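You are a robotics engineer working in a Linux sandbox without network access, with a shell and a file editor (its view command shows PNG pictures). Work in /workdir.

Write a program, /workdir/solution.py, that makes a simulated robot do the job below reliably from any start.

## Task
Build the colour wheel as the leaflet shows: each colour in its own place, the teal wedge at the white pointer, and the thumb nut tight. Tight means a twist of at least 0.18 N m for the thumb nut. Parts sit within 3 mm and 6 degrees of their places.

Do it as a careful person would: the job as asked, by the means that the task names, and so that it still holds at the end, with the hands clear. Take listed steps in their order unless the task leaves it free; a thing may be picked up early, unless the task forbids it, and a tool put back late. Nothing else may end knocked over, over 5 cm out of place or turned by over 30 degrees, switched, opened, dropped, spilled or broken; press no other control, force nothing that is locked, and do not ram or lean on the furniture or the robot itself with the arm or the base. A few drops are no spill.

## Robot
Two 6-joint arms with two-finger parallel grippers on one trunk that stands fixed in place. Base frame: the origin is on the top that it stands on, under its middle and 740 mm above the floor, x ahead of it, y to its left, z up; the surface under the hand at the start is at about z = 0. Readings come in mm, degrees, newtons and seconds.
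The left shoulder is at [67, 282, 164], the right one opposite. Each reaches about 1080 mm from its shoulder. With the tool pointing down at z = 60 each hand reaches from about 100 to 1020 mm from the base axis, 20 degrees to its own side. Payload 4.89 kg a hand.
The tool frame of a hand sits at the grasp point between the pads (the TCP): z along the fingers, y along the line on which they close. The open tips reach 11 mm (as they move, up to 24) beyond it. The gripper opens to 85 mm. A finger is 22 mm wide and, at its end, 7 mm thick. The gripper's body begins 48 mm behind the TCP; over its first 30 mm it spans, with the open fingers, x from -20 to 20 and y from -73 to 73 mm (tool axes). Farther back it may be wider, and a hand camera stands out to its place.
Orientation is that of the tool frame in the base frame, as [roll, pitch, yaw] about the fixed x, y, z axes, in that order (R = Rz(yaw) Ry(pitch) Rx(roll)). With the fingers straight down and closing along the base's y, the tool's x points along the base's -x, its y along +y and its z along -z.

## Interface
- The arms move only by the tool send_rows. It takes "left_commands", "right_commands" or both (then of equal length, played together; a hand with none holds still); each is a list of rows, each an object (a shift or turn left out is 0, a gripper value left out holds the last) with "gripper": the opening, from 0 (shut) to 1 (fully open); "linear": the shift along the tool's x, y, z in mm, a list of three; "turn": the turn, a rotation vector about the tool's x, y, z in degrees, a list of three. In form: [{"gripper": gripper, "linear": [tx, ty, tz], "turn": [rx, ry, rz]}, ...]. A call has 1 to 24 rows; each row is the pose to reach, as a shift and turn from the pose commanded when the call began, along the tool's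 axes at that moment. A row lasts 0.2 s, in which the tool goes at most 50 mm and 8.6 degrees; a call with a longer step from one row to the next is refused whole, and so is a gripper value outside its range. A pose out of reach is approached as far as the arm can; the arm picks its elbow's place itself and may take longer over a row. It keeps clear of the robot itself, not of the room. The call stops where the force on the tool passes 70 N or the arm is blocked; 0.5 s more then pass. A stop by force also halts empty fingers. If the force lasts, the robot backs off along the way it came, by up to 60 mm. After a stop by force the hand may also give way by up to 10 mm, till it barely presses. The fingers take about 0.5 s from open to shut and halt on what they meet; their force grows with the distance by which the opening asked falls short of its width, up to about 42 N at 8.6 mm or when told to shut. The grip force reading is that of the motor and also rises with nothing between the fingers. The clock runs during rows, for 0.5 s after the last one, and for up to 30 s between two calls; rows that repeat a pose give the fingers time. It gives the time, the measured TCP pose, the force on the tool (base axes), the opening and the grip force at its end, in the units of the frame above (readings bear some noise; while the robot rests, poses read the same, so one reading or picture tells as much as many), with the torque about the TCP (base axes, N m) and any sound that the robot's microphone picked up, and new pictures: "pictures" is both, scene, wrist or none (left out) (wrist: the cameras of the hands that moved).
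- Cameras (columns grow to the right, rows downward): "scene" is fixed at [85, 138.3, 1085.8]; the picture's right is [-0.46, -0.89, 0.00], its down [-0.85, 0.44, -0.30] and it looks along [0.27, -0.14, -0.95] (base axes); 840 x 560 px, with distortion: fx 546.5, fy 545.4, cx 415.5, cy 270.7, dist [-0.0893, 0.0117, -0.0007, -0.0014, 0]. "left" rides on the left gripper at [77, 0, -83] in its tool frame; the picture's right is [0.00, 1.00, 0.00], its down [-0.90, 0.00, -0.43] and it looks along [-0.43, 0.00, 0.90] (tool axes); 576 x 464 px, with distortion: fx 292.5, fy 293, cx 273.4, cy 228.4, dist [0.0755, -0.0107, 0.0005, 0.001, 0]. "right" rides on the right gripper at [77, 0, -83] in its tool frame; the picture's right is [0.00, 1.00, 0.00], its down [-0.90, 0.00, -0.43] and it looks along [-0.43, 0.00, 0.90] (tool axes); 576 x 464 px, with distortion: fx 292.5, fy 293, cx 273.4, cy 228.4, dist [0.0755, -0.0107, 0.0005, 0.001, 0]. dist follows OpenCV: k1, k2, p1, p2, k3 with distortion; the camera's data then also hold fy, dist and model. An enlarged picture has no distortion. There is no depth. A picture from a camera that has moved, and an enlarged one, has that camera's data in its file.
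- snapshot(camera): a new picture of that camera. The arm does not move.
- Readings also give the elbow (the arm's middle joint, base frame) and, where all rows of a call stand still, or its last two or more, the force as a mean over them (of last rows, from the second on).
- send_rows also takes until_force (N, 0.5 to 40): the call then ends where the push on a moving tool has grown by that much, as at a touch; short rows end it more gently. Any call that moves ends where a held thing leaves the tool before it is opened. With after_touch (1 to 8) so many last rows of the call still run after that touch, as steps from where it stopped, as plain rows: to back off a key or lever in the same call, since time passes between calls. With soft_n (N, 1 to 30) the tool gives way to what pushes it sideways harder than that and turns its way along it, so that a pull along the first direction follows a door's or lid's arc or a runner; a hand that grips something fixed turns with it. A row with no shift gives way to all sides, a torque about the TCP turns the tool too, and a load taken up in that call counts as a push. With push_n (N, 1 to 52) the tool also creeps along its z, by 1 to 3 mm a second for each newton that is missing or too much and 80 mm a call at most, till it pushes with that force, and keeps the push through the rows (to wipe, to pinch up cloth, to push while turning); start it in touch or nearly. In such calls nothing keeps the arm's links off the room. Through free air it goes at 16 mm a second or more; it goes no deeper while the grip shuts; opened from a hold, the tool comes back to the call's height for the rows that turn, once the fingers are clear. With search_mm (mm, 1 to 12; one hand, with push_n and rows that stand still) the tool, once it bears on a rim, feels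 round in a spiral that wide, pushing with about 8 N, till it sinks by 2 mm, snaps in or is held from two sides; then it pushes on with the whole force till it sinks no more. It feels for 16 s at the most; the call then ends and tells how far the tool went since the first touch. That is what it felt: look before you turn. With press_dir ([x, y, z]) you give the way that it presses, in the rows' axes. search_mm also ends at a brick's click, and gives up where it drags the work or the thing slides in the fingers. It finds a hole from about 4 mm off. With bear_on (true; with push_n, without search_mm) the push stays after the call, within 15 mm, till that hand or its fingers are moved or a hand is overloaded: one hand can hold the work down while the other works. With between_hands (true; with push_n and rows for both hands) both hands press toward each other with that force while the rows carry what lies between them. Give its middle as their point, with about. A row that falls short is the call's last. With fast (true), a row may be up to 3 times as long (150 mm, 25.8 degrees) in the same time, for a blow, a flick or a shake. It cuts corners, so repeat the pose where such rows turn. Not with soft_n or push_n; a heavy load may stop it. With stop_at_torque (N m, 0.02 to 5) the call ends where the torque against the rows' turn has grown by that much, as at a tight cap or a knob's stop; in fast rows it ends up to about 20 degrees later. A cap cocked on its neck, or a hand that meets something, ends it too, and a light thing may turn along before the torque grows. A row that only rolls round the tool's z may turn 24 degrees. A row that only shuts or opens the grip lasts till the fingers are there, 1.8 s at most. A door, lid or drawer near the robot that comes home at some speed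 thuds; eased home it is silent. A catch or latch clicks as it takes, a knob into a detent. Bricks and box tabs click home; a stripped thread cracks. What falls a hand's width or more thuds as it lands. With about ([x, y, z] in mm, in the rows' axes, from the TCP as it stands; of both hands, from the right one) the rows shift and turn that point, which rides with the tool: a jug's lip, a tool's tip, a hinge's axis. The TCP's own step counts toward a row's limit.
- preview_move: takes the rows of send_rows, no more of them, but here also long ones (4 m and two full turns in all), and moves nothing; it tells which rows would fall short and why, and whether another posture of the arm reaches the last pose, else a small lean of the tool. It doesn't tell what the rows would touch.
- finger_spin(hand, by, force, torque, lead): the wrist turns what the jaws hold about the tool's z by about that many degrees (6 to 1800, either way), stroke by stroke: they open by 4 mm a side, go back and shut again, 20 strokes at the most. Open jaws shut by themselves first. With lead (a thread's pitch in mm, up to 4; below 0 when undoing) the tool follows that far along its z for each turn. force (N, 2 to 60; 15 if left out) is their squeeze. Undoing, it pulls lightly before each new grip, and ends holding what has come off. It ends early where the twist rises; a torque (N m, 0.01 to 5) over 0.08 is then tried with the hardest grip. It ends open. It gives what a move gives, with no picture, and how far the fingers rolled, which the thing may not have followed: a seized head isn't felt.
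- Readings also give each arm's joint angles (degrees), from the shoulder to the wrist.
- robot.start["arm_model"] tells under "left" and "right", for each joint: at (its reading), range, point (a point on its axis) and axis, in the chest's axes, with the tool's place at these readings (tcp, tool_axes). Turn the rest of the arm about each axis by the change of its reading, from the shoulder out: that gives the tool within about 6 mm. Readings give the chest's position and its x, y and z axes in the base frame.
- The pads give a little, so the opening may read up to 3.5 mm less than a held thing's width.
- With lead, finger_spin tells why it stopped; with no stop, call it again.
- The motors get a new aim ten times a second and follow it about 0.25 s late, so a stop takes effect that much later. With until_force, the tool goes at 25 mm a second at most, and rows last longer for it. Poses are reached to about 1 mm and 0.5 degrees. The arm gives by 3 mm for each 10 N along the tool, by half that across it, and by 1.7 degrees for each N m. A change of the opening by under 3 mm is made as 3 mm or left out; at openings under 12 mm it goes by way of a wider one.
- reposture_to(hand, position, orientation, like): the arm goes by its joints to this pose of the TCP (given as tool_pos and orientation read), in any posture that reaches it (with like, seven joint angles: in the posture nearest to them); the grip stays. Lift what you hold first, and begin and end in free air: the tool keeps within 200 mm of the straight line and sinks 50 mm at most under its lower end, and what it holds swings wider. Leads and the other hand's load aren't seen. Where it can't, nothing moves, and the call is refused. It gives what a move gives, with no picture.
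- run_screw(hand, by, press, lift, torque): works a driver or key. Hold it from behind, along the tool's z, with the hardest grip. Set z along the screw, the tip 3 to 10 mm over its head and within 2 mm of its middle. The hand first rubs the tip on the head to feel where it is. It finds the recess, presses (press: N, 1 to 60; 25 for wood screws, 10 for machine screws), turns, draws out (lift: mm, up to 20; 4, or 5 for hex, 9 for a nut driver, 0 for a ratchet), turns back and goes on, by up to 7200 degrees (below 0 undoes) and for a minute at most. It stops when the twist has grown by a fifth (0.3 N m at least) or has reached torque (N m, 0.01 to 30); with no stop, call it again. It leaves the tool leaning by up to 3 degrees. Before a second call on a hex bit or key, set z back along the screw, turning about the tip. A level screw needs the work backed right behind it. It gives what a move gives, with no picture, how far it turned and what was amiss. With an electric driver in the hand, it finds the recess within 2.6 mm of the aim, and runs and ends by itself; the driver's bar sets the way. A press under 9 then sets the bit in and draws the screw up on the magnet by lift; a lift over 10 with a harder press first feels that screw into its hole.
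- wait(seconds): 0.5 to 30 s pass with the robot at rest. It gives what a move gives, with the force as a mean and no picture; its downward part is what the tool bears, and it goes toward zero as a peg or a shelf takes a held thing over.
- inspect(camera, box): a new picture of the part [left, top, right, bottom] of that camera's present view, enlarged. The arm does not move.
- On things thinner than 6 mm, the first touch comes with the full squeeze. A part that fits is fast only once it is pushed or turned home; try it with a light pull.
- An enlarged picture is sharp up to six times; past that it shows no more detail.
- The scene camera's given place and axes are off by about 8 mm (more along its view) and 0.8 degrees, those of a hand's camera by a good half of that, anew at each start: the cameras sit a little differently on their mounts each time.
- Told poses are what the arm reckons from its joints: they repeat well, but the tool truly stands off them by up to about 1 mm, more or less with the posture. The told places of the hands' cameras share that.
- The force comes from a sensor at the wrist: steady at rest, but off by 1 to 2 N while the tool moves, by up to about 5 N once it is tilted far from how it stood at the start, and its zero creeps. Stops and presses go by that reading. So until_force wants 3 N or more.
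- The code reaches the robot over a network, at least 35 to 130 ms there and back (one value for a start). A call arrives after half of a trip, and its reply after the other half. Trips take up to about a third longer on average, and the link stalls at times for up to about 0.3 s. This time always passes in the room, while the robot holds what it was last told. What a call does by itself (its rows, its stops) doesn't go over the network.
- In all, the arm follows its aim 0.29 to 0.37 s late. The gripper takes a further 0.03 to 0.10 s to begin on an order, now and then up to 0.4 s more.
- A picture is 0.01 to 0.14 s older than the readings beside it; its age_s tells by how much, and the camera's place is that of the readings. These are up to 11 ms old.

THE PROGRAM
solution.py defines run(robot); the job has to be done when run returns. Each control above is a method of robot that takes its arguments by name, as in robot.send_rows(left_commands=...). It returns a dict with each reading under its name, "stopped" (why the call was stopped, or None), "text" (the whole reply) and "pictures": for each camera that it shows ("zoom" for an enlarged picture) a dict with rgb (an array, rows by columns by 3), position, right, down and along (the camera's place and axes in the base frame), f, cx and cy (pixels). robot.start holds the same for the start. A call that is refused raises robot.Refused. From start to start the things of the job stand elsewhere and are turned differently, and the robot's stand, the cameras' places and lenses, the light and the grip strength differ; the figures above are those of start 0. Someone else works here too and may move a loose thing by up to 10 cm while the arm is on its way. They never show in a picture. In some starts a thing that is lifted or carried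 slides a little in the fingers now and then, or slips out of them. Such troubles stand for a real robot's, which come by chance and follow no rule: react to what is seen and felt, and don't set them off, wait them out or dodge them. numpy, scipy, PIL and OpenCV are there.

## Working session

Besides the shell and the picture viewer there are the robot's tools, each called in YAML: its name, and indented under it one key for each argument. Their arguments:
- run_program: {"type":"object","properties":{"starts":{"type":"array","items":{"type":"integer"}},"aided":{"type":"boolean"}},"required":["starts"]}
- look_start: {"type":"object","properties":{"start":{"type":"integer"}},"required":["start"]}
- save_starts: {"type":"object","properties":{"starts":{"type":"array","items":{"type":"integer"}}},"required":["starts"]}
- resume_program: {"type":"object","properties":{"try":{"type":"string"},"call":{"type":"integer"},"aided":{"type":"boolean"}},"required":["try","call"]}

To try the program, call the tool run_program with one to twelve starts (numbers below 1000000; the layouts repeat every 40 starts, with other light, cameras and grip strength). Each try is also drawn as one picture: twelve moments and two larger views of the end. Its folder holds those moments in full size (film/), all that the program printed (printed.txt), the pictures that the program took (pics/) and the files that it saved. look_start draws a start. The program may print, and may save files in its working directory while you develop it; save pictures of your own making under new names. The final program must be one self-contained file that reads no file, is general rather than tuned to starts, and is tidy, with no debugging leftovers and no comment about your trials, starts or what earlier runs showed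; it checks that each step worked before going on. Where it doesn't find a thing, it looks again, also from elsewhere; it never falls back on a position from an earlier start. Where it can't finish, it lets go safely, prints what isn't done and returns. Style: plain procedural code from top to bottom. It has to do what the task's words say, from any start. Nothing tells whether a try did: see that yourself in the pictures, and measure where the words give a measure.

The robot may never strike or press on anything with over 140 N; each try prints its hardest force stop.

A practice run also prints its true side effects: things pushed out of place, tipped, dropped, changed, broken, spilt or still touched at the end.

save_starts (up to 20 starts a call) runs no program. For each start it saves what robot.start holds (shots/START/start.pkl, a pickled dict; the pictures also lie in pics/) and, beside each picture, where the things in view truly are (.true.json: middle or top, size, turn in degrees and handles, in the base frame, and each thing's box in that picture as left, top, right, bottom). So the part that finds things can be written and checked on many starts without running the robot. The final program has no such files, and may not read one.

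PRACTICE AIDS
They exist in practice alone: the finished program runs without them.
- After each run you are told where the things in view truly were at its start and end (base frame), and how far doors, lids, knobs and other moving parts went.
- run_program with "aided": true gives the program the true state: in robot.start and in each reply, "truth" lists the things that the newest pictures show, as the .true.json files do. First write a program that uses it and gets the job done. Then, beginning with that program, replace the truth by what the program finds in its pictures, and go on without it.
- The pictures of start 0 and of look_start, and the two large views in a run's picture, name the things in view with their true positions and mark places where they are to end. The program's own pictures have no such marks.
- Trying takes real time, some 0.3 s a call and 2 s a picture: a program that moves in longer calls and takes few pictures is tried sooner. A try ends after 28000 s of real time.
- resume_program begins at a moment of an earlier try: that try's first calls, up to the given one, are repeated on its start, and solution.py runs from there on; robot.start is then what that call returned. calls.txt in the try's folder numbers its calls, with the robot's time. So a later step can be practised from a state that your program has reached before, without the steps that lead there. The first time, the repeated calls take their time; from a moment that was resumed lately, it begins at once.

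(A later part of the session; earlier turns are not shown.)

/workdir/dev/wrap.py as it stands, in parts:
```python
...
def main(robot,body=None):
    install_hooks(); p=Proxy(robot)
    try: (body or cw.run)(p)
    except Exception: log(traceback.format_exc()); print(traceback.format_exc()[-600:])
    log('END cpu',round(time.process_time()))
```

```bash
cd /workdir; cat dev/src/f_handling.py
```

```text
# ---------------------------------------------------------------- choosing a grasp

SPINS = turns(Z, np.arange(0, 360, 15))
SPARE = 16  # how much wider than a part the fingers open to come round it
BACK = pose(-70 * Z)  # from a grasp to where the hand stands off and looks
SIDE_GRIPS = {"disc": (11, 36, 22), "nut": (20, 30, 27)}  # for a part that lies: where to hold it, its width and length


def up(height):
    return pose(np.multiply.outer(height, Z))


def grasps(kind):
    """The ways to hold a part, as the tool's pose in its frame; each may also be spun about the part's axis."""
    for end, across, depth in SHAPES[kind].grips:
        for lean in 0, 12, -12, 25, -25, 38, -38, 50, -50:
            height = depth + end * dot(np.abs(spoke(lean)), (8, 11, 0))
            at = up(height) @ turns(Y, 90 + 90 * end + lean) @ up(8 - tip_of(across))
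            yield Record(tool=at, width=across, cost=abs(lean) / 3 + 8 * (0 < depth < 3), end=end, lean=lean)
    if kind in SIDE_GRIPS:
        height, diameter, length = SIDE_GRIPS[kind]
        for lean, roll in np.ndindex(3, 4):
            across = length if roll % 2 else diameter
            if lean == 1 or across == diameter:
                at = up(height) @ turns(Y, 70 + 20 * lean) @ turns(Z, 90 * roll) @ up(5 - tip_of(across))
                yield Record(tool=at, width=across, cost=15, end=0, lean=90)


def work_effort(hand, tools, across, thing):
    """How unhandy it is to take or leave a part with the tool at each of these poses."""
    slant = tilt_of(DOWN @ tools)
    cost = np.where(slant < 56, slant / 3, np.inf)
    for at, opening in ((tools, across + SPARE), (tools, across), (tools @ BACK, across + SPARE),
                        (tools @ up(-25), across + SPARE), (up(25) @ tools, across)):
        free = np.isfinite(cost)
        if free.any():
            cost[free] += effort(hand, postures_of(hand, at[free]), opening, posture(hand), ignore=thing) / 3
    return cost


def rests(hand, thing, tilt):
    """Poses with this tilt in which a part could lie on free spots of the board, handy to be taken up again."""
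    body = SHAPES[thing.kind]
    spots = places((-70, -20, 30, 80), (-350, -300, -250, -200, 200, 250, 300, 350)) * (1, 1, 0)
    room = np.min([norm((spots - middle_of(other))[:, :2], axis=1) - SHAPES[other.kind].radius
                   for other in all_but(thing)], axis=0) - body.radius
    cost = np.abs(postures_of(hand, pose(spots) @ DOWN)[:, 1] - 380) + 5 * np.maximum(70 - room, 0)
    best = [k for k in np.argsort(cost) if room[k] > -20][:6]
    lying = turns(Z, np.arange(0, 360, 30) if tilt == 90 else [0]) @ turns(Y, tilt) @ pose(-body.middle)
    height = BOARD_TOP - apply(lying[0], body.corners)[:, 2].min()
    poses = (pose(spots[best] + height * Z)[:, None] @ lying).reshape(-1, 4, 4)
    again = np.min([work_effort(hand, poses[:, None] @ SPINS[::6] @ grasp.tool, grasp.width, thing).min(1)
                    for grasp in grasps(thing.kind)
                    if grasp.end == (-1 if tilt == 180 else 1) and abs(grasp.lean) == (50 if tilt == 90 else 0)], axis=0)
    return poses[[k for k in np.argsort(again) if again[k] < again.min() + 25][:24 if tilt == 90 else 3]]


def rolled_level(thing):
    """A part's pose; a round part is taken as rolled about its axis so that its y is level."""
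    if thing.kind == "wedge":
        return thing.pose
    axis = thing.pose[:3, 2]
    return pose(thing.pose[:3, 3]) @ turns(Z, np.degrees(np.arctan2(axis[1], axis[0]))) @ turns(Y, tilt_of(thing.pose))


def plan_grasp(name):
    """The best grasp that takes a part to its seat, or else to a rest from which it is easier to take."""
    thing, best = S.things[name], Record(cost=np.inf)
    spun, options = rolled_level(thing) @ SPINS, []
    for hand in S.hands:
        for grasp in grasps(thing.kind):
            cost = work_effort(hand, spun @ grasp.tool, grasp.width, thing) + grasp.cost
            if np.isfinite(cost).any():
                options.append((hand, grasp, cost + sameness(hand, postures_of(hand, spun @ grasp.tool), S.misses)))
    options.sort(key=lambda option: option[2].min())
    for tilt, detour in (None, 0), (0, 110), (90, 240), (180, 420):
        goals = {}
        for hand, grasp, cost in options:
            if cost.min() + detour > best.cost or (tilt is None and thing.kind == "nut" and grasp.lean):
                continue
            if hand not in goals:
                goals[hand] = (S.wheel.pose @ seat_of(name))[None] if tilt is None else rests(hand, thing, tilt)
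            there = work_effort(hand, up(5) @ goals[hand][:, None] @ SPINS @ grasp.tool, grasp.width, thing)
            cost = cost + detour + (there[0] if tilt is None and thing.kind == "wedge" else there.min(initial=np.inf))
            if cost.min() < best.cost:
                best = Record(cost=cost.min(), hand=hand, width=grasp.width, rest=tilt,
                              tool=SPINS[cost.argmin()] @ grasp.tool, part=rolled_level(thing))
    return best if np.isfinite(best.cost) else None


# ---------------------------------------------------------------- taking a part and setting it down

def holds(hand, thing):
    return -4.5 < width(hand) - thing.width < 3


def feel(hand, goal, step, force=5):
    """Moves slowly toward the goal and stops at a touch. Tells whether it got there untouched."""
    return straight(hand, goal, step, until_force=force)


def rise(hand, height):
    """Lifts the tool straight up, by that much or as far as the arm is free to."""
    tools = up(np.linspace(0, height, 13)) @ S.aim[hand]
    own = gaps(hand, postures_of(hand, tools), width(hand))[0]
    free = np.logical_and.accumulate(own > min(own[0] - 1, 14))
    return straight(hand, tools[max(free.sum() - 1, 0)], 12)


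def let_go(hand, opening):
    """Opens the fingers and draws the hand back."""
    set_fingers(hand, opening)
    straight(hand, S.aim[hand] @ BACK, 18)


def take(name, plan):
    """Stands off from a part, looks where it lies now and grips it."""
    hand, thing = plan.hand, S.things[name]
    standoff, there = postures_of(hand, plan.part @ plan.tool @ np.array([BACK, np.eye(4)]))
    S.misses.append((hand, there))
    if not (make_way(hand, [standoff, there]) and travel(hand, standoff, plan.width + SPARE)):
        return False
    view, level = photograph(hand, middle_of(thing), 130), abs(plan.part[2, 2]) > 0.999
    at, score = fit(view, thing.kind, plan.part, 4, (2, 0.7, 0.2, 5) if level else (2, 2, 8, 8))
    goal = at @ plan.tool
    if score < 0.45 or norm((at - plan.part)[:3, 3]) > 8 or not in_reach(hand, up([0, 12, 25]) @ goal):
        return False
    thing.pose, thing.width = at, plan.width
    straight(hand, goal @ up(-45))
    if not feel(hand, goal, 4, 7):
        straight(hand, goal @ BACK, 15)
        return False
    set_fingers(hand, 0)
    if not holds(hand, thing):
        let_go(hand, plan.width + SPARE)
        return False
    if thing.kind == "washer" and "stand" not in S.things:
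        S.things["stand"] = Record(kind="washer", pose=at)
    thing.held = inv(S.aim[hand]) @ at
    S.misses.pop()
    return True


def carry(hand, thing, goals, height):
    """Carries a part to that height over the handiest of the goals, and gives that goal."""
    tools = goals @ inv(thing.held)
    cost = work_effort(hand, up(5) @ tools, thing.width, thing)
    load = thing, apply(thing.held, SHAPES[thing.kind].corners[::3])
    for k in np.argsort(cost)[:4]:
        if np.isfinite(cost[k]) and holds(hand, thing):
            above = postures_of(hand, up(height) @ tools[k])
            if make_way(hand, [above, postures_of(hand, tools[k])]) and travel(hand, above, load=load):
                return goals[k]
    return None


def see_held(hand, thing):
    """Measures how a part sits in the fingers now. Tells whether it is there."""
    thing.pose = tool(hand) @ thing.held
    if not holds(hand, thing):
        return False
    view = photograph(hand, middle_of(thing), 2.6 * SHAPES[thing.kind].radius + 20)
    at, score = fit(view, thing.kind, view.tool @ thing.held, 3, (3, 3, 3, 5))
    if score < 0.55:
        at, score = best_of([(at, score + 0.05)] + [
            fit(view, thing.kind, view.tool @ pose(shift) @ thing.held @ pose(turn=lean * thing.held[1, :3]), 4, (4, 4, 8, 8))
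            for shift in (0 * Z, 5 * Z, 5 * X, -5 * X) for lean in (0, -10, 10)])
    if score > 0.35:
        thing.pose, thing.held = at, inv(view.tool) @ at
    return score > 0.35


def put_down(hand, thing, tilt):
    """Lays a held part on a free spot of the board or, failing that, on whatever is right under it."""
    goal = carry(hand, thing, (rests(hand, thing, tilt)[:, None] @ SPINS).reshape(-1, 4, 4), 50)
    if not holds(hand, thing):
        return
    if see_held(hand, thing) and goal is not None:
        straight(hand, up(14) @ goal @ inv(thing.held), 12)
    lowest = apply(S.aim[hand] @ thing.held, SHAPES[thing.kind].corners)[:, 2].min()
    feel(hand, up(-lowest - 3) @ S.aim[hand], max(lowest / 20, 1.2))
    thing.pose = tool(hand) @ thing.held
    let_go(hand, thing.width + SPARE)


def home_in(hand, goal):
    """Comes down to goal from one side, again and again with a better aim, until the tool reads right."""
    aim = goal
    for _ in range(4):
        way = up([6, 6, 6, 6, 6, 4.5, 3, 1.5, 0, 0]) @ aim
        way[1:3] = pose(2 * spoke(posture(hand)[0] + 90)) @ way[1:3]
        if not send(hand, way, until_force=6):
            return
        miss = (tool(hand) - goal)[:3, 3]
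        if norm(miss[:2]) < 0.3:
            return
        aim = pose(-miss) @ aim


def search(hand, radius):
    """Presses lightly down and feels round for the way in."""
    S.now = S.robot.send_rows(**{hand + "_commands": [{"linear": [0, 0, 0]}] * 2}, push_n=8, search_mm=radius,
                              press_dir=(-S.aim[hand][2, :3]).tolist())
    S.aim[hand] = tool(hand)


def put_in(hand, name):
    """Lines a held part up over its seat by eye and lowers it in by feel. Tells whether it went in."""
    thing, seat = S.things[name], seat_of(name)
    entry = (43.5 if thing.kind in ("wedge", "disc") else 84) - seat[2, 3]
    short = {"washer": 7, "nut": 10}.get(thing.kind, 3)  # how far over its seat it may stop: on the pads or the thread
    goals = S.wheel.pose @ (seat[None] if thing.kind == "wedge" else seat @ SPINS)
    goal = carry(hand, thing, goals, max(entry + 20, 44))
    seat = goal if goal is None else inv(S.wheel.pose) @ goal
    if goal is None or not (see_held(hand, thing) and see_wheel(photograph(hand))):
        return False
    for radius in 2, 3, 4:
        feel(hand, up(entry + 7.5) @ S.wheel.pose @ seat @ inv(thing.held), 5)
        if not see_held(hand, thing):
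            return False
        see_wheel(photograph(hand))
        goal = S.wheel.pose @ seat @ inv(thing.held)
        home_in(hand, up(entry + 2) @ goal)
        feel(hand, up(goal[2, 3] - 2 - tool(hand)[2, 3]) @ S.aim[hand], 1 + entry / 50)
        touched = tool(hand)[2, 3] - goal[2, 3]
        if touched > short and holds(hand, thing):
            search(hand, radius)
        height = tool(hand)[2, 3] - goal[2, 3]
        if height < short or (thing.kind == "nut" and height < touched - 2.5):
            thing.pose = tool(hand) @ thing.held
            return holds(hand, thing)
    return False


def twist(hand, nut):
    """Turns the nut on with the hardest grip, a little at a time. Tells whether that takes a firm twist."""
    straight(hand, S.aim[hand] @ turns(Z, -30))
    idle, torques = S.now[hand + "_wrist_torque"][2], []
    set_fingers(hand, 0)
    for _ in range(14):
        straight(hand, S.aim[hand] @ turns(Z, 2))
        torques.append(S.now[hand + "_wrist_torque"][2] - idle)
        if len(torques) > 2 and not 0.07 < np.median(torques[-3:]) < 0.34:
            break
    return holds(hand, nut) and np.sort(torques)[-2] > 0.26


def tighten(hand, nut):
    """Runs the nut down its stud and pulls it tight. Tells whether it is."""
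    for _ in range(6):
        S.now = S.robot.finger_spin(hand=hand, by=1800, force=15, torque=0.3, lead=1.25)
        S.aim[hand] = tool(hand)
        if twist(hand, nut):
            return True
        if not holds(hand, nut):
            break
    return False
```

```bash
cd /workdir; cat dev/src/g_job.py; cat dev/wrap.py; cat dev/lg.sh; cat dev/build.py
```

```text
# ---------------------------------------------------------------- the job

def attempt(name):
    """Takes a part to its seat or, if it lies too awkwardly for that, to a better rest. Tells whether it is seated."""
    plan = plan_grasp(name)
    if plan is None or not take(name, plan):
        return False
    hand, thing = plan.hand, S.things[name]
    on_stud = thing.kind in ("hub", "washer", "nut") and norm((thing.pose - S.wheel.pose)[:2, 3]) < 5
    placed = on_stud and thing.kind == "nut"
    if not placed:
        rise(hand, max((96 if on_stud else 80) - thing.pose[2, 3], 30))
        placed = plan.rest is None and put_in(hand, name)
    if placed:
        fast = thing.kind != "nut" or tighten(hand, thing)
        let_go(hand, thing.width + 10)
        return fast and check_seat(hand, name)
    if holds(hand, thing) and plan.rest is None:
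        rise(hand, 45)
    if holds(hand, thing):
        put_down(hand, thing, plan.rest or 0)
    if width(hand) < thing.width + 4:  # it has slipped out: look first under where the hand was
        thing.pose = tool(hand) @ thing.held
        thing.pose[2, 3] = min(grounds_near(middle_of(thing), 0))
    elif plan.rest is None:
        overview()
    return False


def install(name):
    """Brings one part into its seat, with as many fresh looks and grasps as that takes."""
    S.looks, S.misses = [], []
    for _ in range(12):
        if not find_part(name):
            return False
        if (KIT[name][0] != "nut" and found_seated(name)) or attempt(name):
            S.seated.append(name)
            note_wheel(S.wheel.pose)
            return True
    return False


def review():
    """Looks over the whole wheel, and puts back any part that has left its seat. Tells whether all are in."""
    view = overview()
    for name in [name for name in S.seated if not (view and shows_seated(view, name))]:
        S.seated.remove(name)
        if not install(name):
            return False
    return True


def build():
    if not locate_wheel():
        return
    for hand in SIDE:
        calibrate(hand)
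    if not S.hands:
        return
    survey()
    for name in KIT:
        if name == "hub plate" and not review():  # once the hub is on, the wedges are locked
            return
        if not install(name):
            return


def begin(robot):
    S.robot, S.now = robot, robot.start
    S.aim = {hand: tool(hand) for hand in SIDE}
    S.mount = {hand: inv(tool(hand)) @ camera_of(robot.start["pictures"][hand]) for hand in SIDE}
    S.skew = {hand: np.eye(4) for hand in SIDE}
    S.board_tones = {hand: np.zeros(3) for hand in SIDE}
    S.wheel, S.board, S.pointer, S.things = Record(kind="wheel"), None, 0.0, {}
    S.hands, S.seated, S.looks, S.misses = [], [], [], []


def run(robot):
    begin(robot)
    build()
    missing = [name for name in KIT if name not in S.seated]
    print("Not done: " + ", ".join(missing) if missing else "The wheel is built and the thumb nut is tight.")
"""dev wrapper: logs to log.txt, saves fits and checkpoints"""
import sys,os,time,pickle,traceback,copy
import numpy as np, cv2
cv2.setNumThreads(1)
import cw
from cw import *
np.set_printoptions(precision=2,suppress=True,linewidth=200)
LOG=open('log.txt','a',buffering=1); depth=[0]; calls=[0]; stack=[]; cur=['']; lastreply=[None]
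def log(*a): print(f"{calls[0]:4d} {S.now['t'] if hasattr(S,'now') else 0:6.1f} "+' '*depth[0]+' '.join(str(x) for x in a),file=LOG)
def short(v):
    if isinstance(v,np.ndarray):
        if v.shape==(4,4): return f"<{v[:3,3].round(1)} t{tilt_of(v):.1f}>"
        return str(v.round(1)) if v.size<8 else f"arr{v.shape}"
    if isinstance(v,Record):
        if hasattr(v,'rgb'): return f"view({v.hand})"
        if hasattr(v,'cost'): return f"plan({v.hand} cost {v.cost:.0f} rest {v.rest} w{v.width} lean {180-tilt_of(v.tool):.0f} U{postures_of(v.hand,v.part@v.tool).round()})"
        return f"{v.kind}{middle_of(v).round(1)}t{tilt_of(v.pose):.0f}"+(f" s{v.score:.2f}" if hasattr(v,'score') else '')+(f" c{(v.colour*100).round()}" if hasattr(v,'colour') else '')
    if isinstance(v,(list,tuple)): return '['+', '.join(short(x) for x in v)+']'
    if isinstance(v,dict): return '{..}'
    if isinstance(v,float): return f"{v:.2f}"
    return str(v)
class Proxy:
    def __init__(s,r): s.r=r; s.start=r.start; s.Refused=r.Refused
    def __getattr__(s,k):
        f=getattr(s.r,k)
        def g(**kw):
            r=f(**kw); calls[0]+=1
            if k=='send_rows': lastreply[0]=r
            if r.get('stopped') or k=='finger_spin' or 'search_mm' in kw or 'sound' in r['text'] or 'heard' in r['text']:
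                h='left' if 'left_commands' in kw or kw.get('hand')=='left' else 'right'
                log('!',k,r.get('stopped'),'|',' '.join(l for l in r['text'].split('\n') if not l.startswith(('left','right','chest','t:','stopped')))[:420],'F',r.get(h+'_force'),'T',r.get(h+'_wrist_torque'),'P',r.get(h+'_tool_pos'),'w',r.get(h+'_grip_width'))
            return r
        return g
def state(): return {k:v for k,v in vars(S).items() if k not in('robot','now')}
def trace(n,args=True):
    f=getattr(cw,n)
    def g(*a,**k):
        if n=='install': cur[0]=a[0]
        if n in('install','tighten','put_in'): pickle.dump(state(),open(f'ck_{calls[0]:04d}_{n}_{cur[0].replace(" ","_")}.pkl','wb'))
        if args: log(n,*[short(x)[:70] for x in a])
        depth[0]+=1; stack.append(n); t=time.process_time()
        try: r=f(*a,**k)
        finally: depth[0]-=1; stack.pop()
        if args or not(r is True or r is np.True_ or isinstance(r,np.ndarray) or (n=='found_seated' and r is False)): log(' =',n,short(r),f"cpu{time.process_time()-t:.1f}" if time.process_time()-t>1 else '')
        return r
    setattr(cw,n,g)
def install_hooks():
    for n in 'locate_wheel calibrate survey install spot take put_in put_down tighten review'.split(): hasattr(cw,n) and trace(n)
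    for n in 'plan_grasp detect check_seat carry travel make_way feel see_held see_wheel shows_seated found_seated twist'.split(): hasattr(cw,n) and trace(n,False)
    send0=cw.send
    def send(h,path,*a,**k):
        r=send0(h,path,*a,**k)
        if not r and not lastreply[0].get('stopped'): log('send short',h,'U',postures_of(h,path[-1]).round(),'at',posture(h).round(),'J',S.now[h+'_joint angles'],'|',' '.join(l for l in lastreply[0]['text'].split('\n') if not l.startswith(('left','right','chest','t:')))[:300])
        return r
    cw.send=send
    reach0=cw.in_reach
    def in_reach(h,path):
        r=reach0(h,path)
        if not r: log('in_reach False',h,postures_of(h,path[-1]).round())
        return r
    cw.in_reach=in_reach
    straight0=cw.straight
    def straight(h,*a,**k):
        r=straight0(h,*a,**k)
        if stack and stack[-1]=='twist': log('tz',S.now[h+'_wrist_torque'][2])
        return r
    cw.straight=straight
    holds0=cw.holds
    def holds(h,t):
        r=holds0(h,t)
        if not r: log('holds False',width(h),t.width)
        return r
    cw.holds=holds
    home0=cw.home_in
    def home_in(h,g):
        c=calls[0]; home0(h,g); log('home_in',calls[0]-c,(tool(h)-g)[:3,3].round(2))
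    cw.home_in=home_in
    fit0=cw.fit; os.makedirs('fits',exist_ok=True); cnt=[0]
    def save(view,**kw):
        v=copy.copy(view); del v.tones; v.rgb=cv2.imencode('.png',view.rgb)[1]; cnt[0]+=1
        pickle.dump(dict(view=v,name=cur[0],call=calls[0],**kw),open(f'fits/{cnt[0]:04d}_{stack[-1] if stack else ""}.pkl','wb')); return cnt[0]
    last=[None]
    def fit(view,kind,guess,reach,*a,**k):
        at,s=fit0(view,kind,guess,reach,*a,**k)
        if stack and stack[-1] in('take','see_held','see_wheel','shows_seated'):
            n=save(view,kind=kind,guess=guess,at=at,score=s,reach=reach,a=a) if last[0] is not view else ''; last[0]=view
            log('fit',n,stack[-1],kind,f"s{s:.2f}",'d',(at-guess)[:3,3].round(2),'r',turn_of(at@inv(guess)).round(1))
        return at,s
    cw.fit=fit
    det0=cw.detect
    def detect(view,kinds,ground=8):
        r=det0(view,kinds,ground); log('saved',save(view,kinds=list(kinds),ground=ground,found=r,S={k:v for k,v in state().items() if k!='things'})); return r
    cw.detect=detect
def resume(robot,path):
    vars(S).update(pickle.load(open(path,'rb'))); S.robot=robot; S.now=robot.start
    s0=pickle.load(open('/workdir/shots/0/start.pkl','rb')); robot.start=dict(robot.start,pictures=s0['pictures'])
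def main(robot,body=None):
    install_hooks(); p=Proxy(robot)
    try: (body or cw.run)(p)
    except Exception: log(traceback.format_exc()); print(traceback.format_exc()[-600:])
    log('END cpu',round(time.process_time()))
#!/bin/bash
# lg.sh run part nlines [skip]
awk -v p="install $2" 'index($0,p){f=1} f' /workdir/runs/$1/log.txt | grep -v "saved\|fit  see_held" | sed -E 's/stopped in row ([0-9]+) \([a-z]+ hand\): the force on the tool changed.* F /touch row \1 F /; s/  +/ /g' | tail -n +${4:-1} | head -${3:-40} | cut -c1-${W:-170}
import glob,sys
src=''.join(open(f).read() for f in sorted(glob.glob('/workdir/dev/src/*.py')))
open('/workdir/dev/cw.py','w').write(src)
```

```bash
cd /workdir; python3 dev/build.py; cat > dev/sol_dev.py <<'E'
import os,sys
os.environ.setdefault('OMP_NUM_THREADS','1'); os.environ.setdefault('OPENBLAS_NUM_THREADS','1')
sys.path.insert(0,'/workdir/dev')
import wrap
def run(robot): wrap.main(robot)
E
cp dev/sol_dev.py solution.py; ls runs
```

```text
002_start1
004_start0
005_start0
006_start0
006_start2
006_start7
007_start0
007_start1
007_start2
007_start3
007_start4
007_start5
008_start0
008_start2
008_start7
009_start0
009_start1
009_start10
009_start13
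009_start2
009_start3
009_start4
009_start5
009_start6
009_start7
009_start8
009_start9
010_start40
010_start42
010_start47
010_start49
010_start50
010_start53
010_start57
010_start60
010_start74
010_start78
011_start0
011_start3
012_start0
012_start10
012_start13
012_start2
012_start20
012_start34
012_start7
012_start9
013_start0
013_start1
014_start0
014_start1
014_start10
014_start13
014_start2
014_start34
015_start2
016_start0
017_start0
018_start0
019_start0
020_start0
```

run_program:
  starts: [2,7,13,20,34,38,11,0]

```text
start 2: the program ran to its end; ended at 1166 s after 1633 calls; force stops 0; side effects: none; picture: runs/021_start2/film.png
truly, at the start (base frame, mm): teal wedge middle [183.0, -261.0, 16.0], turned 16.0 degrees; navy wedge middle [258.0, 229.0, 28.0], turned -65.0 degrees; plum wedge middle [358.0, -244.0, 28.0], turned -110.0 degrees; pink wedge middle [362.0, 230.0, 28.0], turned 90.0 degrees; red wedge middle [258.0, -150.0, 28.0], turned -80.0 degrees; coral wedge middle [458.0, 230.0, 28.0], turned -90.0 degrees; mustard wedge middle [358.0, -151.0, 28.0], turned -65.0 degrees; cream wedge middle [233.0, 343.0, 28.0], turned 81.0 degrees; brown wedge middle [462.0, -150.0, 28.0], turned 90.0 degrees; sage wedge middle [358.0, 325.0, 28.0], turned -80.0 degrees; white sample disc middle [355.0, 420.0, 23.0], turned -90.0 degrees; black sample disc middle [445.0, 420.0, 23.0], turned -90.0 degrees; gold sample disc middle [460.0, 325.0, 23.0], turned -90.0 degrees; hub plate middle [465.0, -260.0, 21.0], turned -90.0 degrees; steel washer middle [330.0, -345.0, 22.0], turned -90.0 degrees; thumb nut middle [148.0, -342.0, 14.0], turned 74.0 degrees
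truly, at the end (base frame, mm): teal wedge middle [418.0, 40.0, 52.0], turned -90.0 degrees; navy wedge middle [406.0, 2.0, 52.0], turned -126.0 degrees; plum wedge middle [374.0, -20.0, 52.0], turned -162.0 degrees; pink wedge middle [335.0, -21.0, 52.0], turned 162.0 degrees; red wedge middle [304.0, 3.0, 52.0], turned 126.0 degrees; coral wedge middle [292.0, 40.0, 52.0], turned 90.0 degrees; mustard wedge middle [303.0, 77.0, 52.0], turned 54.0 degrees; cream wedge middle [335.0, 101.0, 52.0], turned 18.0 degrees; brown wedge middle [374.0, 100.0, 52.0], turned -19.0 degrees; sage wedge middle [407.0, 78.0, 52.0], turned -54.0 degrees; white sample disc middle [451.0, 136.0, 47.0], turned -132.0 degrees; grey sample disc middle [450.0, -56.0, 47.0], turned 112.0 degrees; black sample disc middle [258.0, -56.0, 47.0], turned -160.0 degrees; gold sample disc middle [258.0, 136.0, 47.0], turned -132.0 degrees; hub plate middle [354.0, 39.0, 59.0], turned -80.0 degrees; steel washer middle [354.0, 39.0, 70.0], turned -67.0 degrees
Not done: thumb nut

start 7: the program ran to its end; ended at 1162 s after 1275 calls; force stops 0; side effects: none; picture: runs/021_start7/film.png
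truly, at the start (base frame, mm): teal wedge middle [232.0, -287.0, 28.0], turned -179.0 degrees; navy wedge middle [170.0, 229.0, 20.0], turned -47.0 degrees; plum wedge middle [358.0, -244.0, 28.0], turned -110.0 degrees; pink wedge middle [362.0, 230.0, 28.0], turned 90.0 degrees; red wedge middle [258.0, -150.0, 28.0], turned -80.0 degrees; coral wedge middle [458.0, 230.0, 28.0], turned -90.0 degrees; mustard wedge middle [358.0, -151.0, 28.0], turned -65.0 degrees; cream wedge middle [187.0, 337.0, 21.0], turned -21.0 degrees; brown wedge middle [478.0, -147.0, 28.0], turned 12.0 degrees; sage wedge middle [358.0, 325.0, 28.0], turned -80.0 degrees; white sample disc middle [316.0, 483.0, 17.0], turned 117.0 degrees; grey sample disc middle [180.0, 429.0, 18.0], turned 94.0 degrees; black sample disc middle [445.0, 420.0, 23.0], turned -90.0 degrees; gold sample disc middle [460.0, 325.0, 23.0], turned -90.0 degrees; hub plate middle [465.0, -260.0, 21.0], turned -90.0 degrees; steel washer middle [330.0, -345.0, 22.0], turned -90.0 degrees
truly, at the end (base frame, mm): teal wedge middle [419.0, 39.0, 52.0], turned -90.0 degrees; navy wedge middle [407.0, 2.0, 52.0], turned -126.0 degrees; plum wedge middle [375.0, -21.0, 52.0], turned -162.0 degrees; pink wedge middle [336.0, -21.0, 52.0], turned 162.0 degrees; red wedge middle [304.0, 2.0, 52.0], turned 126.0 degrees; coral wedge middle [292.0, 39.0, 52.0], turned 90.0 degrees; mustard wedge middle [304.0, 77.0, 52.0], turned 54.0 degrees; cream wedge middle [336.0, 100.0, 52.0], turned 18.0 degrees; brown wedge middle [374.0, 99.0, 52.0], turned -18.0 degrees; sage wedge middle [406.0, 76.0, 52.0], turned -54.0 degrees; white sample disc middle [451.0, 135.0, 47.0], turned 37.0 degrees; grey sample disc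 middle [451.0, -56.0, 47.0], turned 9.0 degrees; black sample disc middle [259.0, -57.0, 47.0], turned -162.0 degrees; gold sample disc middle [259.0, 136.0, 47.0], turned -114.0 degrees; hub plate middle [355.0, 39.0, 59.0], turned -81.0 degrees; steel washer middle [355.0, 39.0, 70.0], turned -68.0 degrees
Not done: thumb nut

start 13: the program ran to its end; ended at 550 s after 841 calls; force stops 0; side effects: none; picture: runs/021_start13/film.png
truly, at the start (base frame, mm): teal wedge middle [134.0, 100.0, 24.0], turned 46.0 degrees; navy wedge middle [144.0, 585.0, 25.0], turned 133.0 degrees; plum wedge middle [308.0, 106.0, 28.0], turned -110.0 degrees; pink wedge middle [312.0, 580.0, 28.0], turned 90.0 degrees; red wedge middle [165.0, 208.0, 28.0], turned 167.0 degrees; coral wedge middle [398.0, 579.0, 28.0], turned 90.0 degrees; mustard wedge middle [308.0, 199.0, 28.0], turned -65.0 degrees; cream wedge middle [155.0, 723.0, 28.0], turned -12.0 degrees; brown wedge middle [421.0, 210.0, 28.0], turned 10.0 degrees; sage wedge middle [308.0, 675.0, 28.0], turned -80.0 degrees; white sample disc middle [305.0, 770.0, 23.0], turned -90.0 degrees; grey sample disc middle [238.0, 814.0, 23.0], turned -47.0 degrees; black sample disc middle [142.0, 827.0, 17.0], turned 52.0 degrees; gold sample disc middle [410.0, 675.0, 23.0], turned -90.0 degrees; hub plate middle [415.0, 90.0, 21.0], turned -90.0 degrees; steel washer middle [280.0, 5.0, 22.0], turned -90.0 degrees
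truly, at the end (base frame, mm): teal wedge middle [237.0, 90.0, 28.0], turned 60.0 degrees; navy wedge middle [144.0, 585.0, 25.0], turned 133.0 degrees; plum wedge middle [308.0, 106.0, 28.0], turned -110.0 degrees; pink wedge middle [312.0, 580.0, 28.0], turned 90.0 degrees; coral wedge middle [398.0, 579.0, 28.0], turned 90.0 degrees; mustard wedge middle [308.0, 199.0, 28.0], turned -65.0 degrees; cream wedge middle [155.0, 723.0, 28.0], turned -12.0 degrees; brown wedge middle [421.0, 210.0, 28.0], turned 10.0 degrees; sage wedge middle [308.0, 675.0, 28.0], turned -80.0 degrees; white sample disc middle [305.0, 770.0, 23.0], turned -90.0 degrees; grey sample disc middle [238.0, 814.0, 23.0], turned -47.0 degrees; black sample disc middle [142.0, 829.0, 17.0], turned 49.0 degrees; gold sample disc middle [410.0, 675.0, 23.0], turned -90.0 degrees; hub plate middle [415.0, 90.0, 21.0], turned -90.0 degrees; steel washer middle [280.0, 5.0, 22.0], turned -90.0 degrees; colour wheel base middle [305.0, 390.0, 48.0], turned -90.0 degrees
Not done: teal wedge, navy wedge, plum wedge, pink wedge, red wedge, coral wedge, mustard wedge, cream wedge, brown wedge, sage wedge, white disc, grey disc, black disc, gold disc, hub plate, washer, thumb nut

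start 20: the program ran to its end; ended at 658 s after 875 calls; force stops 0; side effects: none; picture: runs/021_start20/film.png
truly, at the start (base frame, mm): teal wedge middle [178.0, -256.0, 22.0], turned 138.0 degrees; navy wedge middle [172.0, 156.0, 22.0], turned -90.0 degrees; plum wedge middle [358.0, -244.0, 28.0], turned -110.0 degrees; pink wedge middle [362.0, 230.0, 28.0], turned 90.0 degrees; red wedge middle [258.0, -150.0, 28.0], turned -80.0 degrees; coral wedge middle [458.0, 230.0, 28.0], turned -90.0 degrees; mustard wedge middle [358.0, -151.0, 28.0], turned -65.0 degrees; cream wedge middle [258.0, 326.0, 28.0], turned -110.0 degrees; brown wedge middle [462.0, -150.0, 28.0], turned 90.0 degrees; sage wedge middle [358.0, 325.0, 28.0], turned -80.0 degrees; white sample disc middle [182.0, 407.0, 18.0], turned 89.0 degrees; grey sample disc middle [277.0, 402.0, 23.0], turned 176.0 degrees; black sample disc middle [445.0, 420.0, 23.0], turned -90.0 degrees; gold sample disc middle [460.0, 325.0, 23.0], turned -90.0 degrees; hub plate middle [465.0, -260.0, 21.0], turned -90.0 degrees; steel washer middle [330.0, -345.0, 22.0], turned -90.0 degrees
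truly, at the end (base frame, mm): teal wedge middle [419.0, 40.0, 52.0], turned -90.0 degrees; navy wedge middle [406.0, 2.0, 52.0], turned -126.0 degrees; plum wedge middle [374.0, -19.0, 52.0], turned -162.0 degrees; pink wedge middle [335.0, -20.0, 52.0], turned 162.0 degrees; red wedge middle [303.0, 3.0, 52.0], turned 126.0 degrees; coral wedge middle [291.0, 41.0, 52.0], turned 90.0 degrees; mustard wedge middle [304.0, 77.0, 52.0], turned 54.0 degrees; cream wedge middle [336.0, 101.0, 52.0], turned 18.0 degrees; brown wedge middle [375.0, 100.0, 52.0], turned -18.0 degrees; sage wedge middle [407.0, 77.0, 52.0], turned -54.0 degrees; white sample disc middle [182.0, 407.0, 18.0], turned 89.0 degrees; grey sample disc middle [277.0, 402.0, 23.0], turned 176.0 degrees; black sample disc middle [445.0, 420.0, 23.0], turned -90.0 degrees; gold sample disc middle [460.0, 325.0, 23.0], turned -90.0 degrees; hub plate middle [465.0, -260.0, 21.0], turned -90.0 degrees; steel washer middle [330.0, -345.0, 22.0], turned -90.0 degrees
Not done: white disc, grey disc, black disc, gold disc, hub plate, washer, thumb nut

start 34: the program ran to its end; ended at 1187 s after 1209 calls; force stops 0; side effects: none; picture: runs/021_start34/film.png
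truly, at the start (base frame, mm): teal wedge middle [206.0, -256.0, 28.0], turned 164.0 degrees; navy wedge middle [208.0, 179.0, 28.0], turned -65.0 degrees; plum wedge middle [308.0, -294.0, 28.0], turned -110.0 degrees; pink wedge middle [312.0, 180.0, 28.0], turned 90.0 degrees; red wedge middle [117.0, -205.0, 16.0], turned 14.0 degrees; coral wedge middle [408.0, 180.0, 28.0], turned -90.0 degrees; mustard wedge middle [308.0, -201.0, 28.0], turned -65.0 degrees; cream wedge middle [110.0, 288.0, 16.0], turned -134.0 degrees; brown wedge middle [412.0, -200.0, 28.0], turned 90.0 degrees; sage wedge middle [308.0, 275.0, 28.0], turned -80.0 degrees; white sample disc middle [305.0, 370.0, 23.0], turned -90.0 degrees; grey sample disc middle [238.0, 417.0, 23.0], turned 6.0 degrees; black sample disc middle [395.0, 370.0, 23.0], turned -90.0 degrees; gold sample disc middle [249.0, 358.0, 23.0], turned 79.0 degrees; hub plate middle [415.0, -310.0, 21.0], turned -90.0 degrees; steel washer middle [280.0, -395.0, 22.0], turned -90.0 degrees
truly, at the end (base frame, mm): teal wedge middle [368.0, -11.0, 51.0], turned -90.0 degrees; navy wedge middle [356.0, -47.0, 51.0], turned -127.0 degrees; plum wedge middle [324.0, -71.0, 51.0], turned -162.0 degrees; pink wedge middle [285.0, -70.0, 51.0], turned 162.0 degrees; red wedge middle [252.0, -47.0, 51.0], turned 126.0 degrees; coral wedge middle [241.0, -10.0, 51.0], turned 90.0 degrees; mustard wedge middle [253.0, 27.0, 51.0], turned 54.0 degrees; cream wedge middle [284.0, 51.0, 51.0], turned 18.0 degrees; brown wedge middle [324.0, 51.0, 51.0], turned -18.0 degrees; grey sample disc middle [400.0, -107.0, 47.0], turned -75.0 degrees; black sample disc middle [208.0, -106.0, 47.0], turned -161.0 degrees; gold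 sample disc middle [208.0, 86.0, 47.0], turned 14.0 degrees; hub plate middle [305.0, -9.0, 59.0], turned -77.0 degrees; steel washer middle [304.0, -11.0, 70.0], turned -78.0 degrees; thumb nut middle [304.0, -10.0, 85.0], turned -154.0 degrees; colour wheel base middle [304.0, -10.0, 48.0], turned -90.0 degrees
The wheel is built and the thumb nut is tight.

start 38: the program ran to its end; ended at 1494 s after 1216 calls; force stops 0; side effects: none; picture: runs/021_start38/film.png
truly, at the start (base frame, mm): teal wedge middle [166.0, -261.0, 20.0], turned -59.0 degrees; navy wedge middle [258.0, 229.0, 28.0], turned -65.0 degrees; plum wedge middle [358.0, -244.0, 28.0], turned -110.0 degrees; pink wedge middle [362.0, 230.0, 28.0], turned 90.0 degrees; red wedge middle [225.0, -156.0, 28.0], turned 128.0 degrees; coral wedge middle [478.0, 248.0, 28.0], turned -83.0 degrees; mustard wedge middle [382.0, -146.0, 28.0], turned 176.0 degrees; cream wedge middle [273.0, 325.0, 28.0], turned 6.0 degrees; brown wedge middle [462.0, -150.0, 28.0], turned 90.0 degrees; sage wedge middle [358.0, 325.0, 28.0], turned -80.0 degrees; white sample disc middle [250.0, 462.0, 23.0], turned -160.0 degrees; grey sample disc middle [181.0, 412.0, 18.0], turned 86.0 degrees; black sample disc middle [445.0, 420.0, 23.0], turned -90.0 degrees; gold sample disc middle [312.0, 403.0, 23.0], turned 96.0 degrees; hub plate middle [465.0, -260.0, 21.0], turned -90.0 degrees; steel washer middle [330.0, -345.0, 22.0], turned -90.0 degrees
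truly, at the end (base frame, mm): teal wedge middle [417.0, 41.0, 51.0], turned -90.0 degrees; navy wedge middle [405.0, 3.0, 51.0], turned -126.0 degrees; plum wedge middle [373.0, -20.0, 51.0], turned -162.0 degrees; pink wedge middle [334.0, -19.0, 51.0], turned 162.0 degrees; red wedge middle [302.0, 3.0, 51.0], turned 126.0 degrees; coral wedge middle [290.0, 41.0, 51.0], turned 90.0 degrees; mustard wedge middle [303.0, 77.0, 51.0], turned 54.0 degrees; cream wedge middle [333.0, 102.0, 51.0], turned 19.0 degrees; brown wedge middle [373.0, 101.0, 51.0], turned -18.0 degrees; sage wedge middle [405.0, 78.0, 51.0], turned -54.0 degrees; grey sample disc middle [449.0, -55.0, 47.0], turned -67.0 degrees; black sample disc middle [258.0, -55.0, 47.0], turned -158.0 degrees; gold sample disc middle [257.0, 136.0, 47.0], turned 40.0 degrees; hub plate middle [354.0, 40.0, 59.0], turned -41.0 degrees; steel washer middle [354.0, 40.0, 70.0], turned -27.0 degrees; thumb nut middle [353.0, 41.0, 85.0], turned 8.0 degrees
The wheel is built and the thumb nut is tight.

start 11: the program ran to its end; ended at 1046 s after 1197 calls; force stops 0; side effects: none; picture: runs/021_start11/film.png
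truly, at the start (base frame, mm): teal wedge middle [173.0, -249.0, 22.0], turned -90.0 degrees; navy wedge middle [258.0, 229.0, 28.0], turned -65.0 degrees; plum wedge middle [358.0, -244.0, 28.0], turned -110.0 degrees; pink wedge middle [362.0, 230.0, 28.0], turned 90.0 degrees; red wedge middle [247.0, -144.0, 28.0], turned 169.0 degrees; coral wedge middle [458.0, 230.0, 28.0], turned -90.0 degrees; mustard wedge middle [358.0, -151.0, 28.0], turned -65.0 degrees; cream wedge middle [234.0, 339.0, 28.0], turned 144.0 degrees; brown wedge middle [462.0, -150.0, 28.0], turned 90.0 degrees; sage wedge middle [358.0, 325.0, 28.0], turned -80.0 degrees; white sample disc middle [355.0, 420.0, 23.0], turned -90.0 degrees; grey sample disc middle [233.0, 452.0, 23.0], turned 129.0 degrees; black sample disc middle [445.0, 420.0, 23.0], turned -90.0 degrees; gold sample disc middle [460.0, 325.0, 23.0], turned -90.0 degrees; hub plate middle [465.0, -260.0, 21.0], turned -90.0 degrees; steel washer middle [330.0, -345.0, 22.0], turned -90.0 degrees
truly, at the end (base frame, mm): teal wedge middle [419.0, 40.0, 52.0], turned -90.0 degrees; navy wedge middle [407.0, 3.0, 52.0], turned -126.0 degrees; pink wedge middle [336.0, -19.0, 52.0], turned 162.0 degrees; red wedge middle [304.0, 3.0, 52.0], turned 126.0 degrees; coral wedge middle [293.0, 40.0, 52.0], turned 90.0 degrees; brown wedge middle [376.0, 101.0, 52.0], turned -18.0 degrees; sage wedge middle [407.0, 78.0, 52.0], turned -54.0 degrees; white sample disc middle [452.0, 137.0, 47.0], turned -141.0 degrees; grey sample disc middle [451.0, -56.0, 47.0], turned 45.0 degrees; black sample disc middle [260.0, -55.0, 47.0], turned -164.0 degrees; gold sample disc middle [259.0, 137.0, 47.0], turned -125.0 degrees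; thumb nut middle [153.0, -370.0, 14.0], turned 71.0 degrees; corner block middle [245.0, -600.0, 7.0], turned -90.0 degrees; corner block middle [305.0, -600.0, 7.0], turned -90.0 degrees; corner block middle [245.0, -660.0, 7.0], turned -90.0 degrees; short moulding middle [395.0, -610.0, 6.0], turned -90.0 degrees
Not done: thumb nut

start 0: the program ran to its end; ended at 878 s after 1027 calls; force stops 0; side effects: none; picture: runs/021_start0/film.png
truly, at the start (base frame, mm): teal wedge middle [167.0, -248.0, 16.0], turned -100.0 degrees; navy wedge middle [226.0, 247.0, 28.0], turned 128.0 degrees; plum wedge middle [358.0, -244.0, 28.0], turned -110.0 degrees; pink wedge middle [362.0, 230.0, 28.0], turned 90.0 degrees; red wedge middle [185.0, -154.0, 21.0], turned -174.0 degrees; coral wedge middle [458.0, 230.0, 28.0], turned -90.0 degrees; mustard wedge middle [358.0, -151.0, 28.0], turned -65.0 degrees; cream wedge middle [212.0, 347.0, 28.0], turned 95.0 degrees; brown wedge middle [462.0, -150.0, 28.0], turned 90.0 degrees; sage wedge middle [358.0, 325.0, 28.0], turned -80.0 degrees; white sample disc middle [316.0, 480.0, 18.0], turned 171.0 degrees; grey sample disc middle [194.0, 438.0, 18.0], turned -33.0 degrees; black sample disc middle [445.0, 420.0, 23.0], turned -90.0 degrees; gold sample disc middle [460.0, 325.0, 23.0], turned -90.0 degrees; hub plate middle [465.0, -260.0, 21.0], turned -90.0 degrees; steel washer middle [330.0, -345.0, 22.0], turned -90.0 degrees
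truly, at the end (base frame, mm): teal wedge middle [419.0, 40.0, 52.0], turned -90.0 degrees; navy wedge middle [407.0, 3.0, 52.0], turned -126.0 degrees; plum wedge middle [374.0, -21.0, 52.0], turned -162.0 degrees; pink wedge middle [336.0, -21.0, 52.0], turned 162.0 degrees; red wedge middle [305.0, 3.0, 52.0], turned 126.0 degrees; coral wedge middle [292.0, 40.0, 52.0], turned 90.0 degrees; mustard wedge middle [304.0, 77.0, 52.0], turned 54.0 degrees; cream wedge middle [335.0, 101.0, 52.0], turned 18.0 degrees; brown wedge middle [374.0, 100.0, 52.0], turned -18.0 degrees; sage wedge middle [407.0, 77.0, 52.0], turned -54.0 degrees; white sample disc middle [451.0, 136.0, 47.0], turned 82.0 degrees; grey sample disc middle [193.0, 438.0, 18.0], turned -33.0 degrees; black sample disc middle [445.0, 420.0, 23.0], turned -90.0 degrees; gold sample disc middle [460.0, 325.0, 23.0], turned -90.0 degrees; hub plate middle [465.0, -260.0, 21.0], turned -90.0 degrees; steel washer middle [330.0, -345.0, 22.0], turned -90.0 degrees
Not done: grey disc, black disc, gold disc, hub plate, washer, thumb nut
```

```bash
cd /workdir/dev; echo == 13; W=200 ./lg.sh 021_start13 teal 70
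```

```text
== 13
 198 131.4 install teal wedge
 198 131.4 spot teal wedge [134. 98.9 22.4] 210 170
 202 136.5 = detect [wedge[134.7 99. 23.3]t15 s0.76 c[ 10. -68. -24.]] 
 202 136.5 = spot True 
 202 136.5 = plan_grasp plan(left cost 22 rest None w15 lean 0 U[-58. 304. 47. -13. 96. 92.]) 
 202 136.5 take teal wedge plan(left cost 22 rest None w15 lean 0 U[-58. 304. 47. -13. 96. 92.
 206 141.5 fit 10 take wedge s0.80 d [-0.51 -0.16 0.18] r [-0.2 0.2 0. ]
 210 146.8 = take True 
 211 148.8 put_in left teal wedge
 212 148.8 in_reach False left [ 20. 283. 121. 0. 90. -55.]
 213 148.8 in_reach False left [ 20. 283. 121. 0. 90. -55.]
 214 148.8 in_reach False left [ 20. 283. 121. 0. 90. -55.]
 215 148.8 in_reach False left [ 20. 283. 121. 0. 90. -55.]
 216 148.8 in_reach False left [ 20. 283. 121. 0. 90. -55.]
 217 148.8 in_reach False left [ 20. 283. 121. 0. 90. -55.]
 218 148.8 in_reach False left [ 20. 283. 121. 0. 90. -55.]
 219 148.8 in_reach False left [ 20. 283. 121. 0. 90. -55.]
 220 148.8 in_reach False left [ 20. 283. 121. 0. 90. -55.]
 221 148.8 in_reach False left [ 20. 283. 121. 0. 90. -55.]
 222 148.8 in_reach False left [ 20. 283. 121. 0. 90. -55.]
 223 148.8 in_reach False left [ 20. 283. 121. 0. 90. -55.]
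 224 148.8 in_reach False left [ 20. 283. 121. 0. 90. -55.]
 225 148.8 in_reach False left [ 20. 283. 121. 0. 90. -55.]
 226 148.8 in_reach False left [ 20. 283. 121. 0. 90. -55.]
 227 148.8 in_reach False left [ 20. 283. 121. 0. 90. -55.]
 227 148.8 = travel False 
 227 148.8 = carry None 
 227 148.8 = put_in False 
 228 152.0 put_down left wedge[134.2 98.9 23.5]t14 s0.76 c[ 10. -68. -24.] 0
 232 154.7 fit 11 see_held wedge s0.70 d [-0.6 -0.32 0.23] r [ 0. -0.2 -0.6]
 234 156.2 ! send_rows touch row 13 F [0.3, -0.2, 1.6] T [0.0, 0.02, 0.01] P [236.5, 91.0, 52.1] w 13.9
 235 160.5 = feel False 
 237 163.2 = put_down None 
 241 167.1 fit 12 see_wheel wheel s0.88 d [ 0.17 -0.46 0.15] r [ 0.1 -0. 0.3]
 241 167.1 spot teal wedge [238.1 89.4 27.1] 210 170
 245 171.4 = detect [wedge[239.1 89. 27.5]t0 s0.80 c[ 7. -68. -21.]] 
 245 171.4 = spot True cpu1.2
 245 171.4 = plan_grasp plan(left cost 15 rest None w15 lean 0 U[-41. 349. 53. 0. 90. 109.]) 
 245 171.4 take teal wedge plan(left cost 15 rest None w15 lean 0 U[-41. 349. 53. 0. 90. 109.
 249 175.3 fit 14 take wedge s0.81 d [ 0.19 -0.18 -0.09] r [-0. -0. 0.]
 253 180.6 = take True 
 254 182.4 put_in left teal wedge
 255 182.4 in_reach False left [ 20. 283. 121. -0. 90. -40.]
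 256 182.4 in_reach False left [ 20. 283. 121. -0. 90. -40.]
 257 182.4 in_reach False left [ 20. 283. 121. -0. 90. -40.]
 258 182.4 in_reach False left [ 20. 283. 121. -0. 90. -40.]
 259 182.4 in_reach False left [ 20. 283. 121. -0. 90. -40.]
 260 182.4 in_reach False left [ 20. 283. 121. -0. 90. -40.]
 261 182.4 in_reach False left [ 20. 283. 121. -0. 90. -40.]
 262 182.4 in_reach False left [ 20. 283. 121. -0. 90. -40.]
 263 182.4 in_reach False left [ 20. 283. 121. -0. 90. -40.]
 264 182.4 in_reach False left [ 20. 283. 121. -0. 90. -40.]
 265 182.4 in_reach False left [ 20. 283. 121. -0. 90. -40.]
 266 182.4 in_reach False left [ 20. 283. 121. -0. 90. -40.]
 267 182.4 in_reach False left [ 20. 283. 121. -0. 90. -40.]
 268 182.4 in_reach False left [ 20. 283. 121. -0. 90. -40.]
 269 182.4 in_reach False left [ 20. 283. 121. -0. 90. -40.]
 270 182.4 in_reach False left [ 20. 283. 121. -0. 90. -40.]
 270 182.4 = travel False 
 270 182.4 = carry None 
 270 182.4 = put_in False 
 271 185.4 put_down left wedge[239.3 88.9 27.4]t0 s0.80 c[ 7. -68. -21.] 0
 275 187.8 fit 15 see_held wedge s0.75 d [-0.53 -0.27 -0.11] r [-0.3 -0.3 -0.4]
 277 189.1 ! send_rows touch row 13 F [-0.7, 0.4, 1.0] T [-0.05, -0.05, 0.0] P [236.3, 90.2, 52.4] w 14.5
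 278 193.3 = feel False 
 280 196.0 = put_down None 
 284 200.0 fit 16 see_wheel wheel s0.87 d [ 0.08 0.16 -0.21] r [ 0.1 -0. -0. ]
 284 200.0 spot teal wedge [237.8 88.8 27. ] 210 170
 288 205.4 = detect [wedge[238.8 88.4 27.5]t0 s0.78 c[ 7. -68. -22.]] 
 288 205.4 = spot True cpu1.2
```

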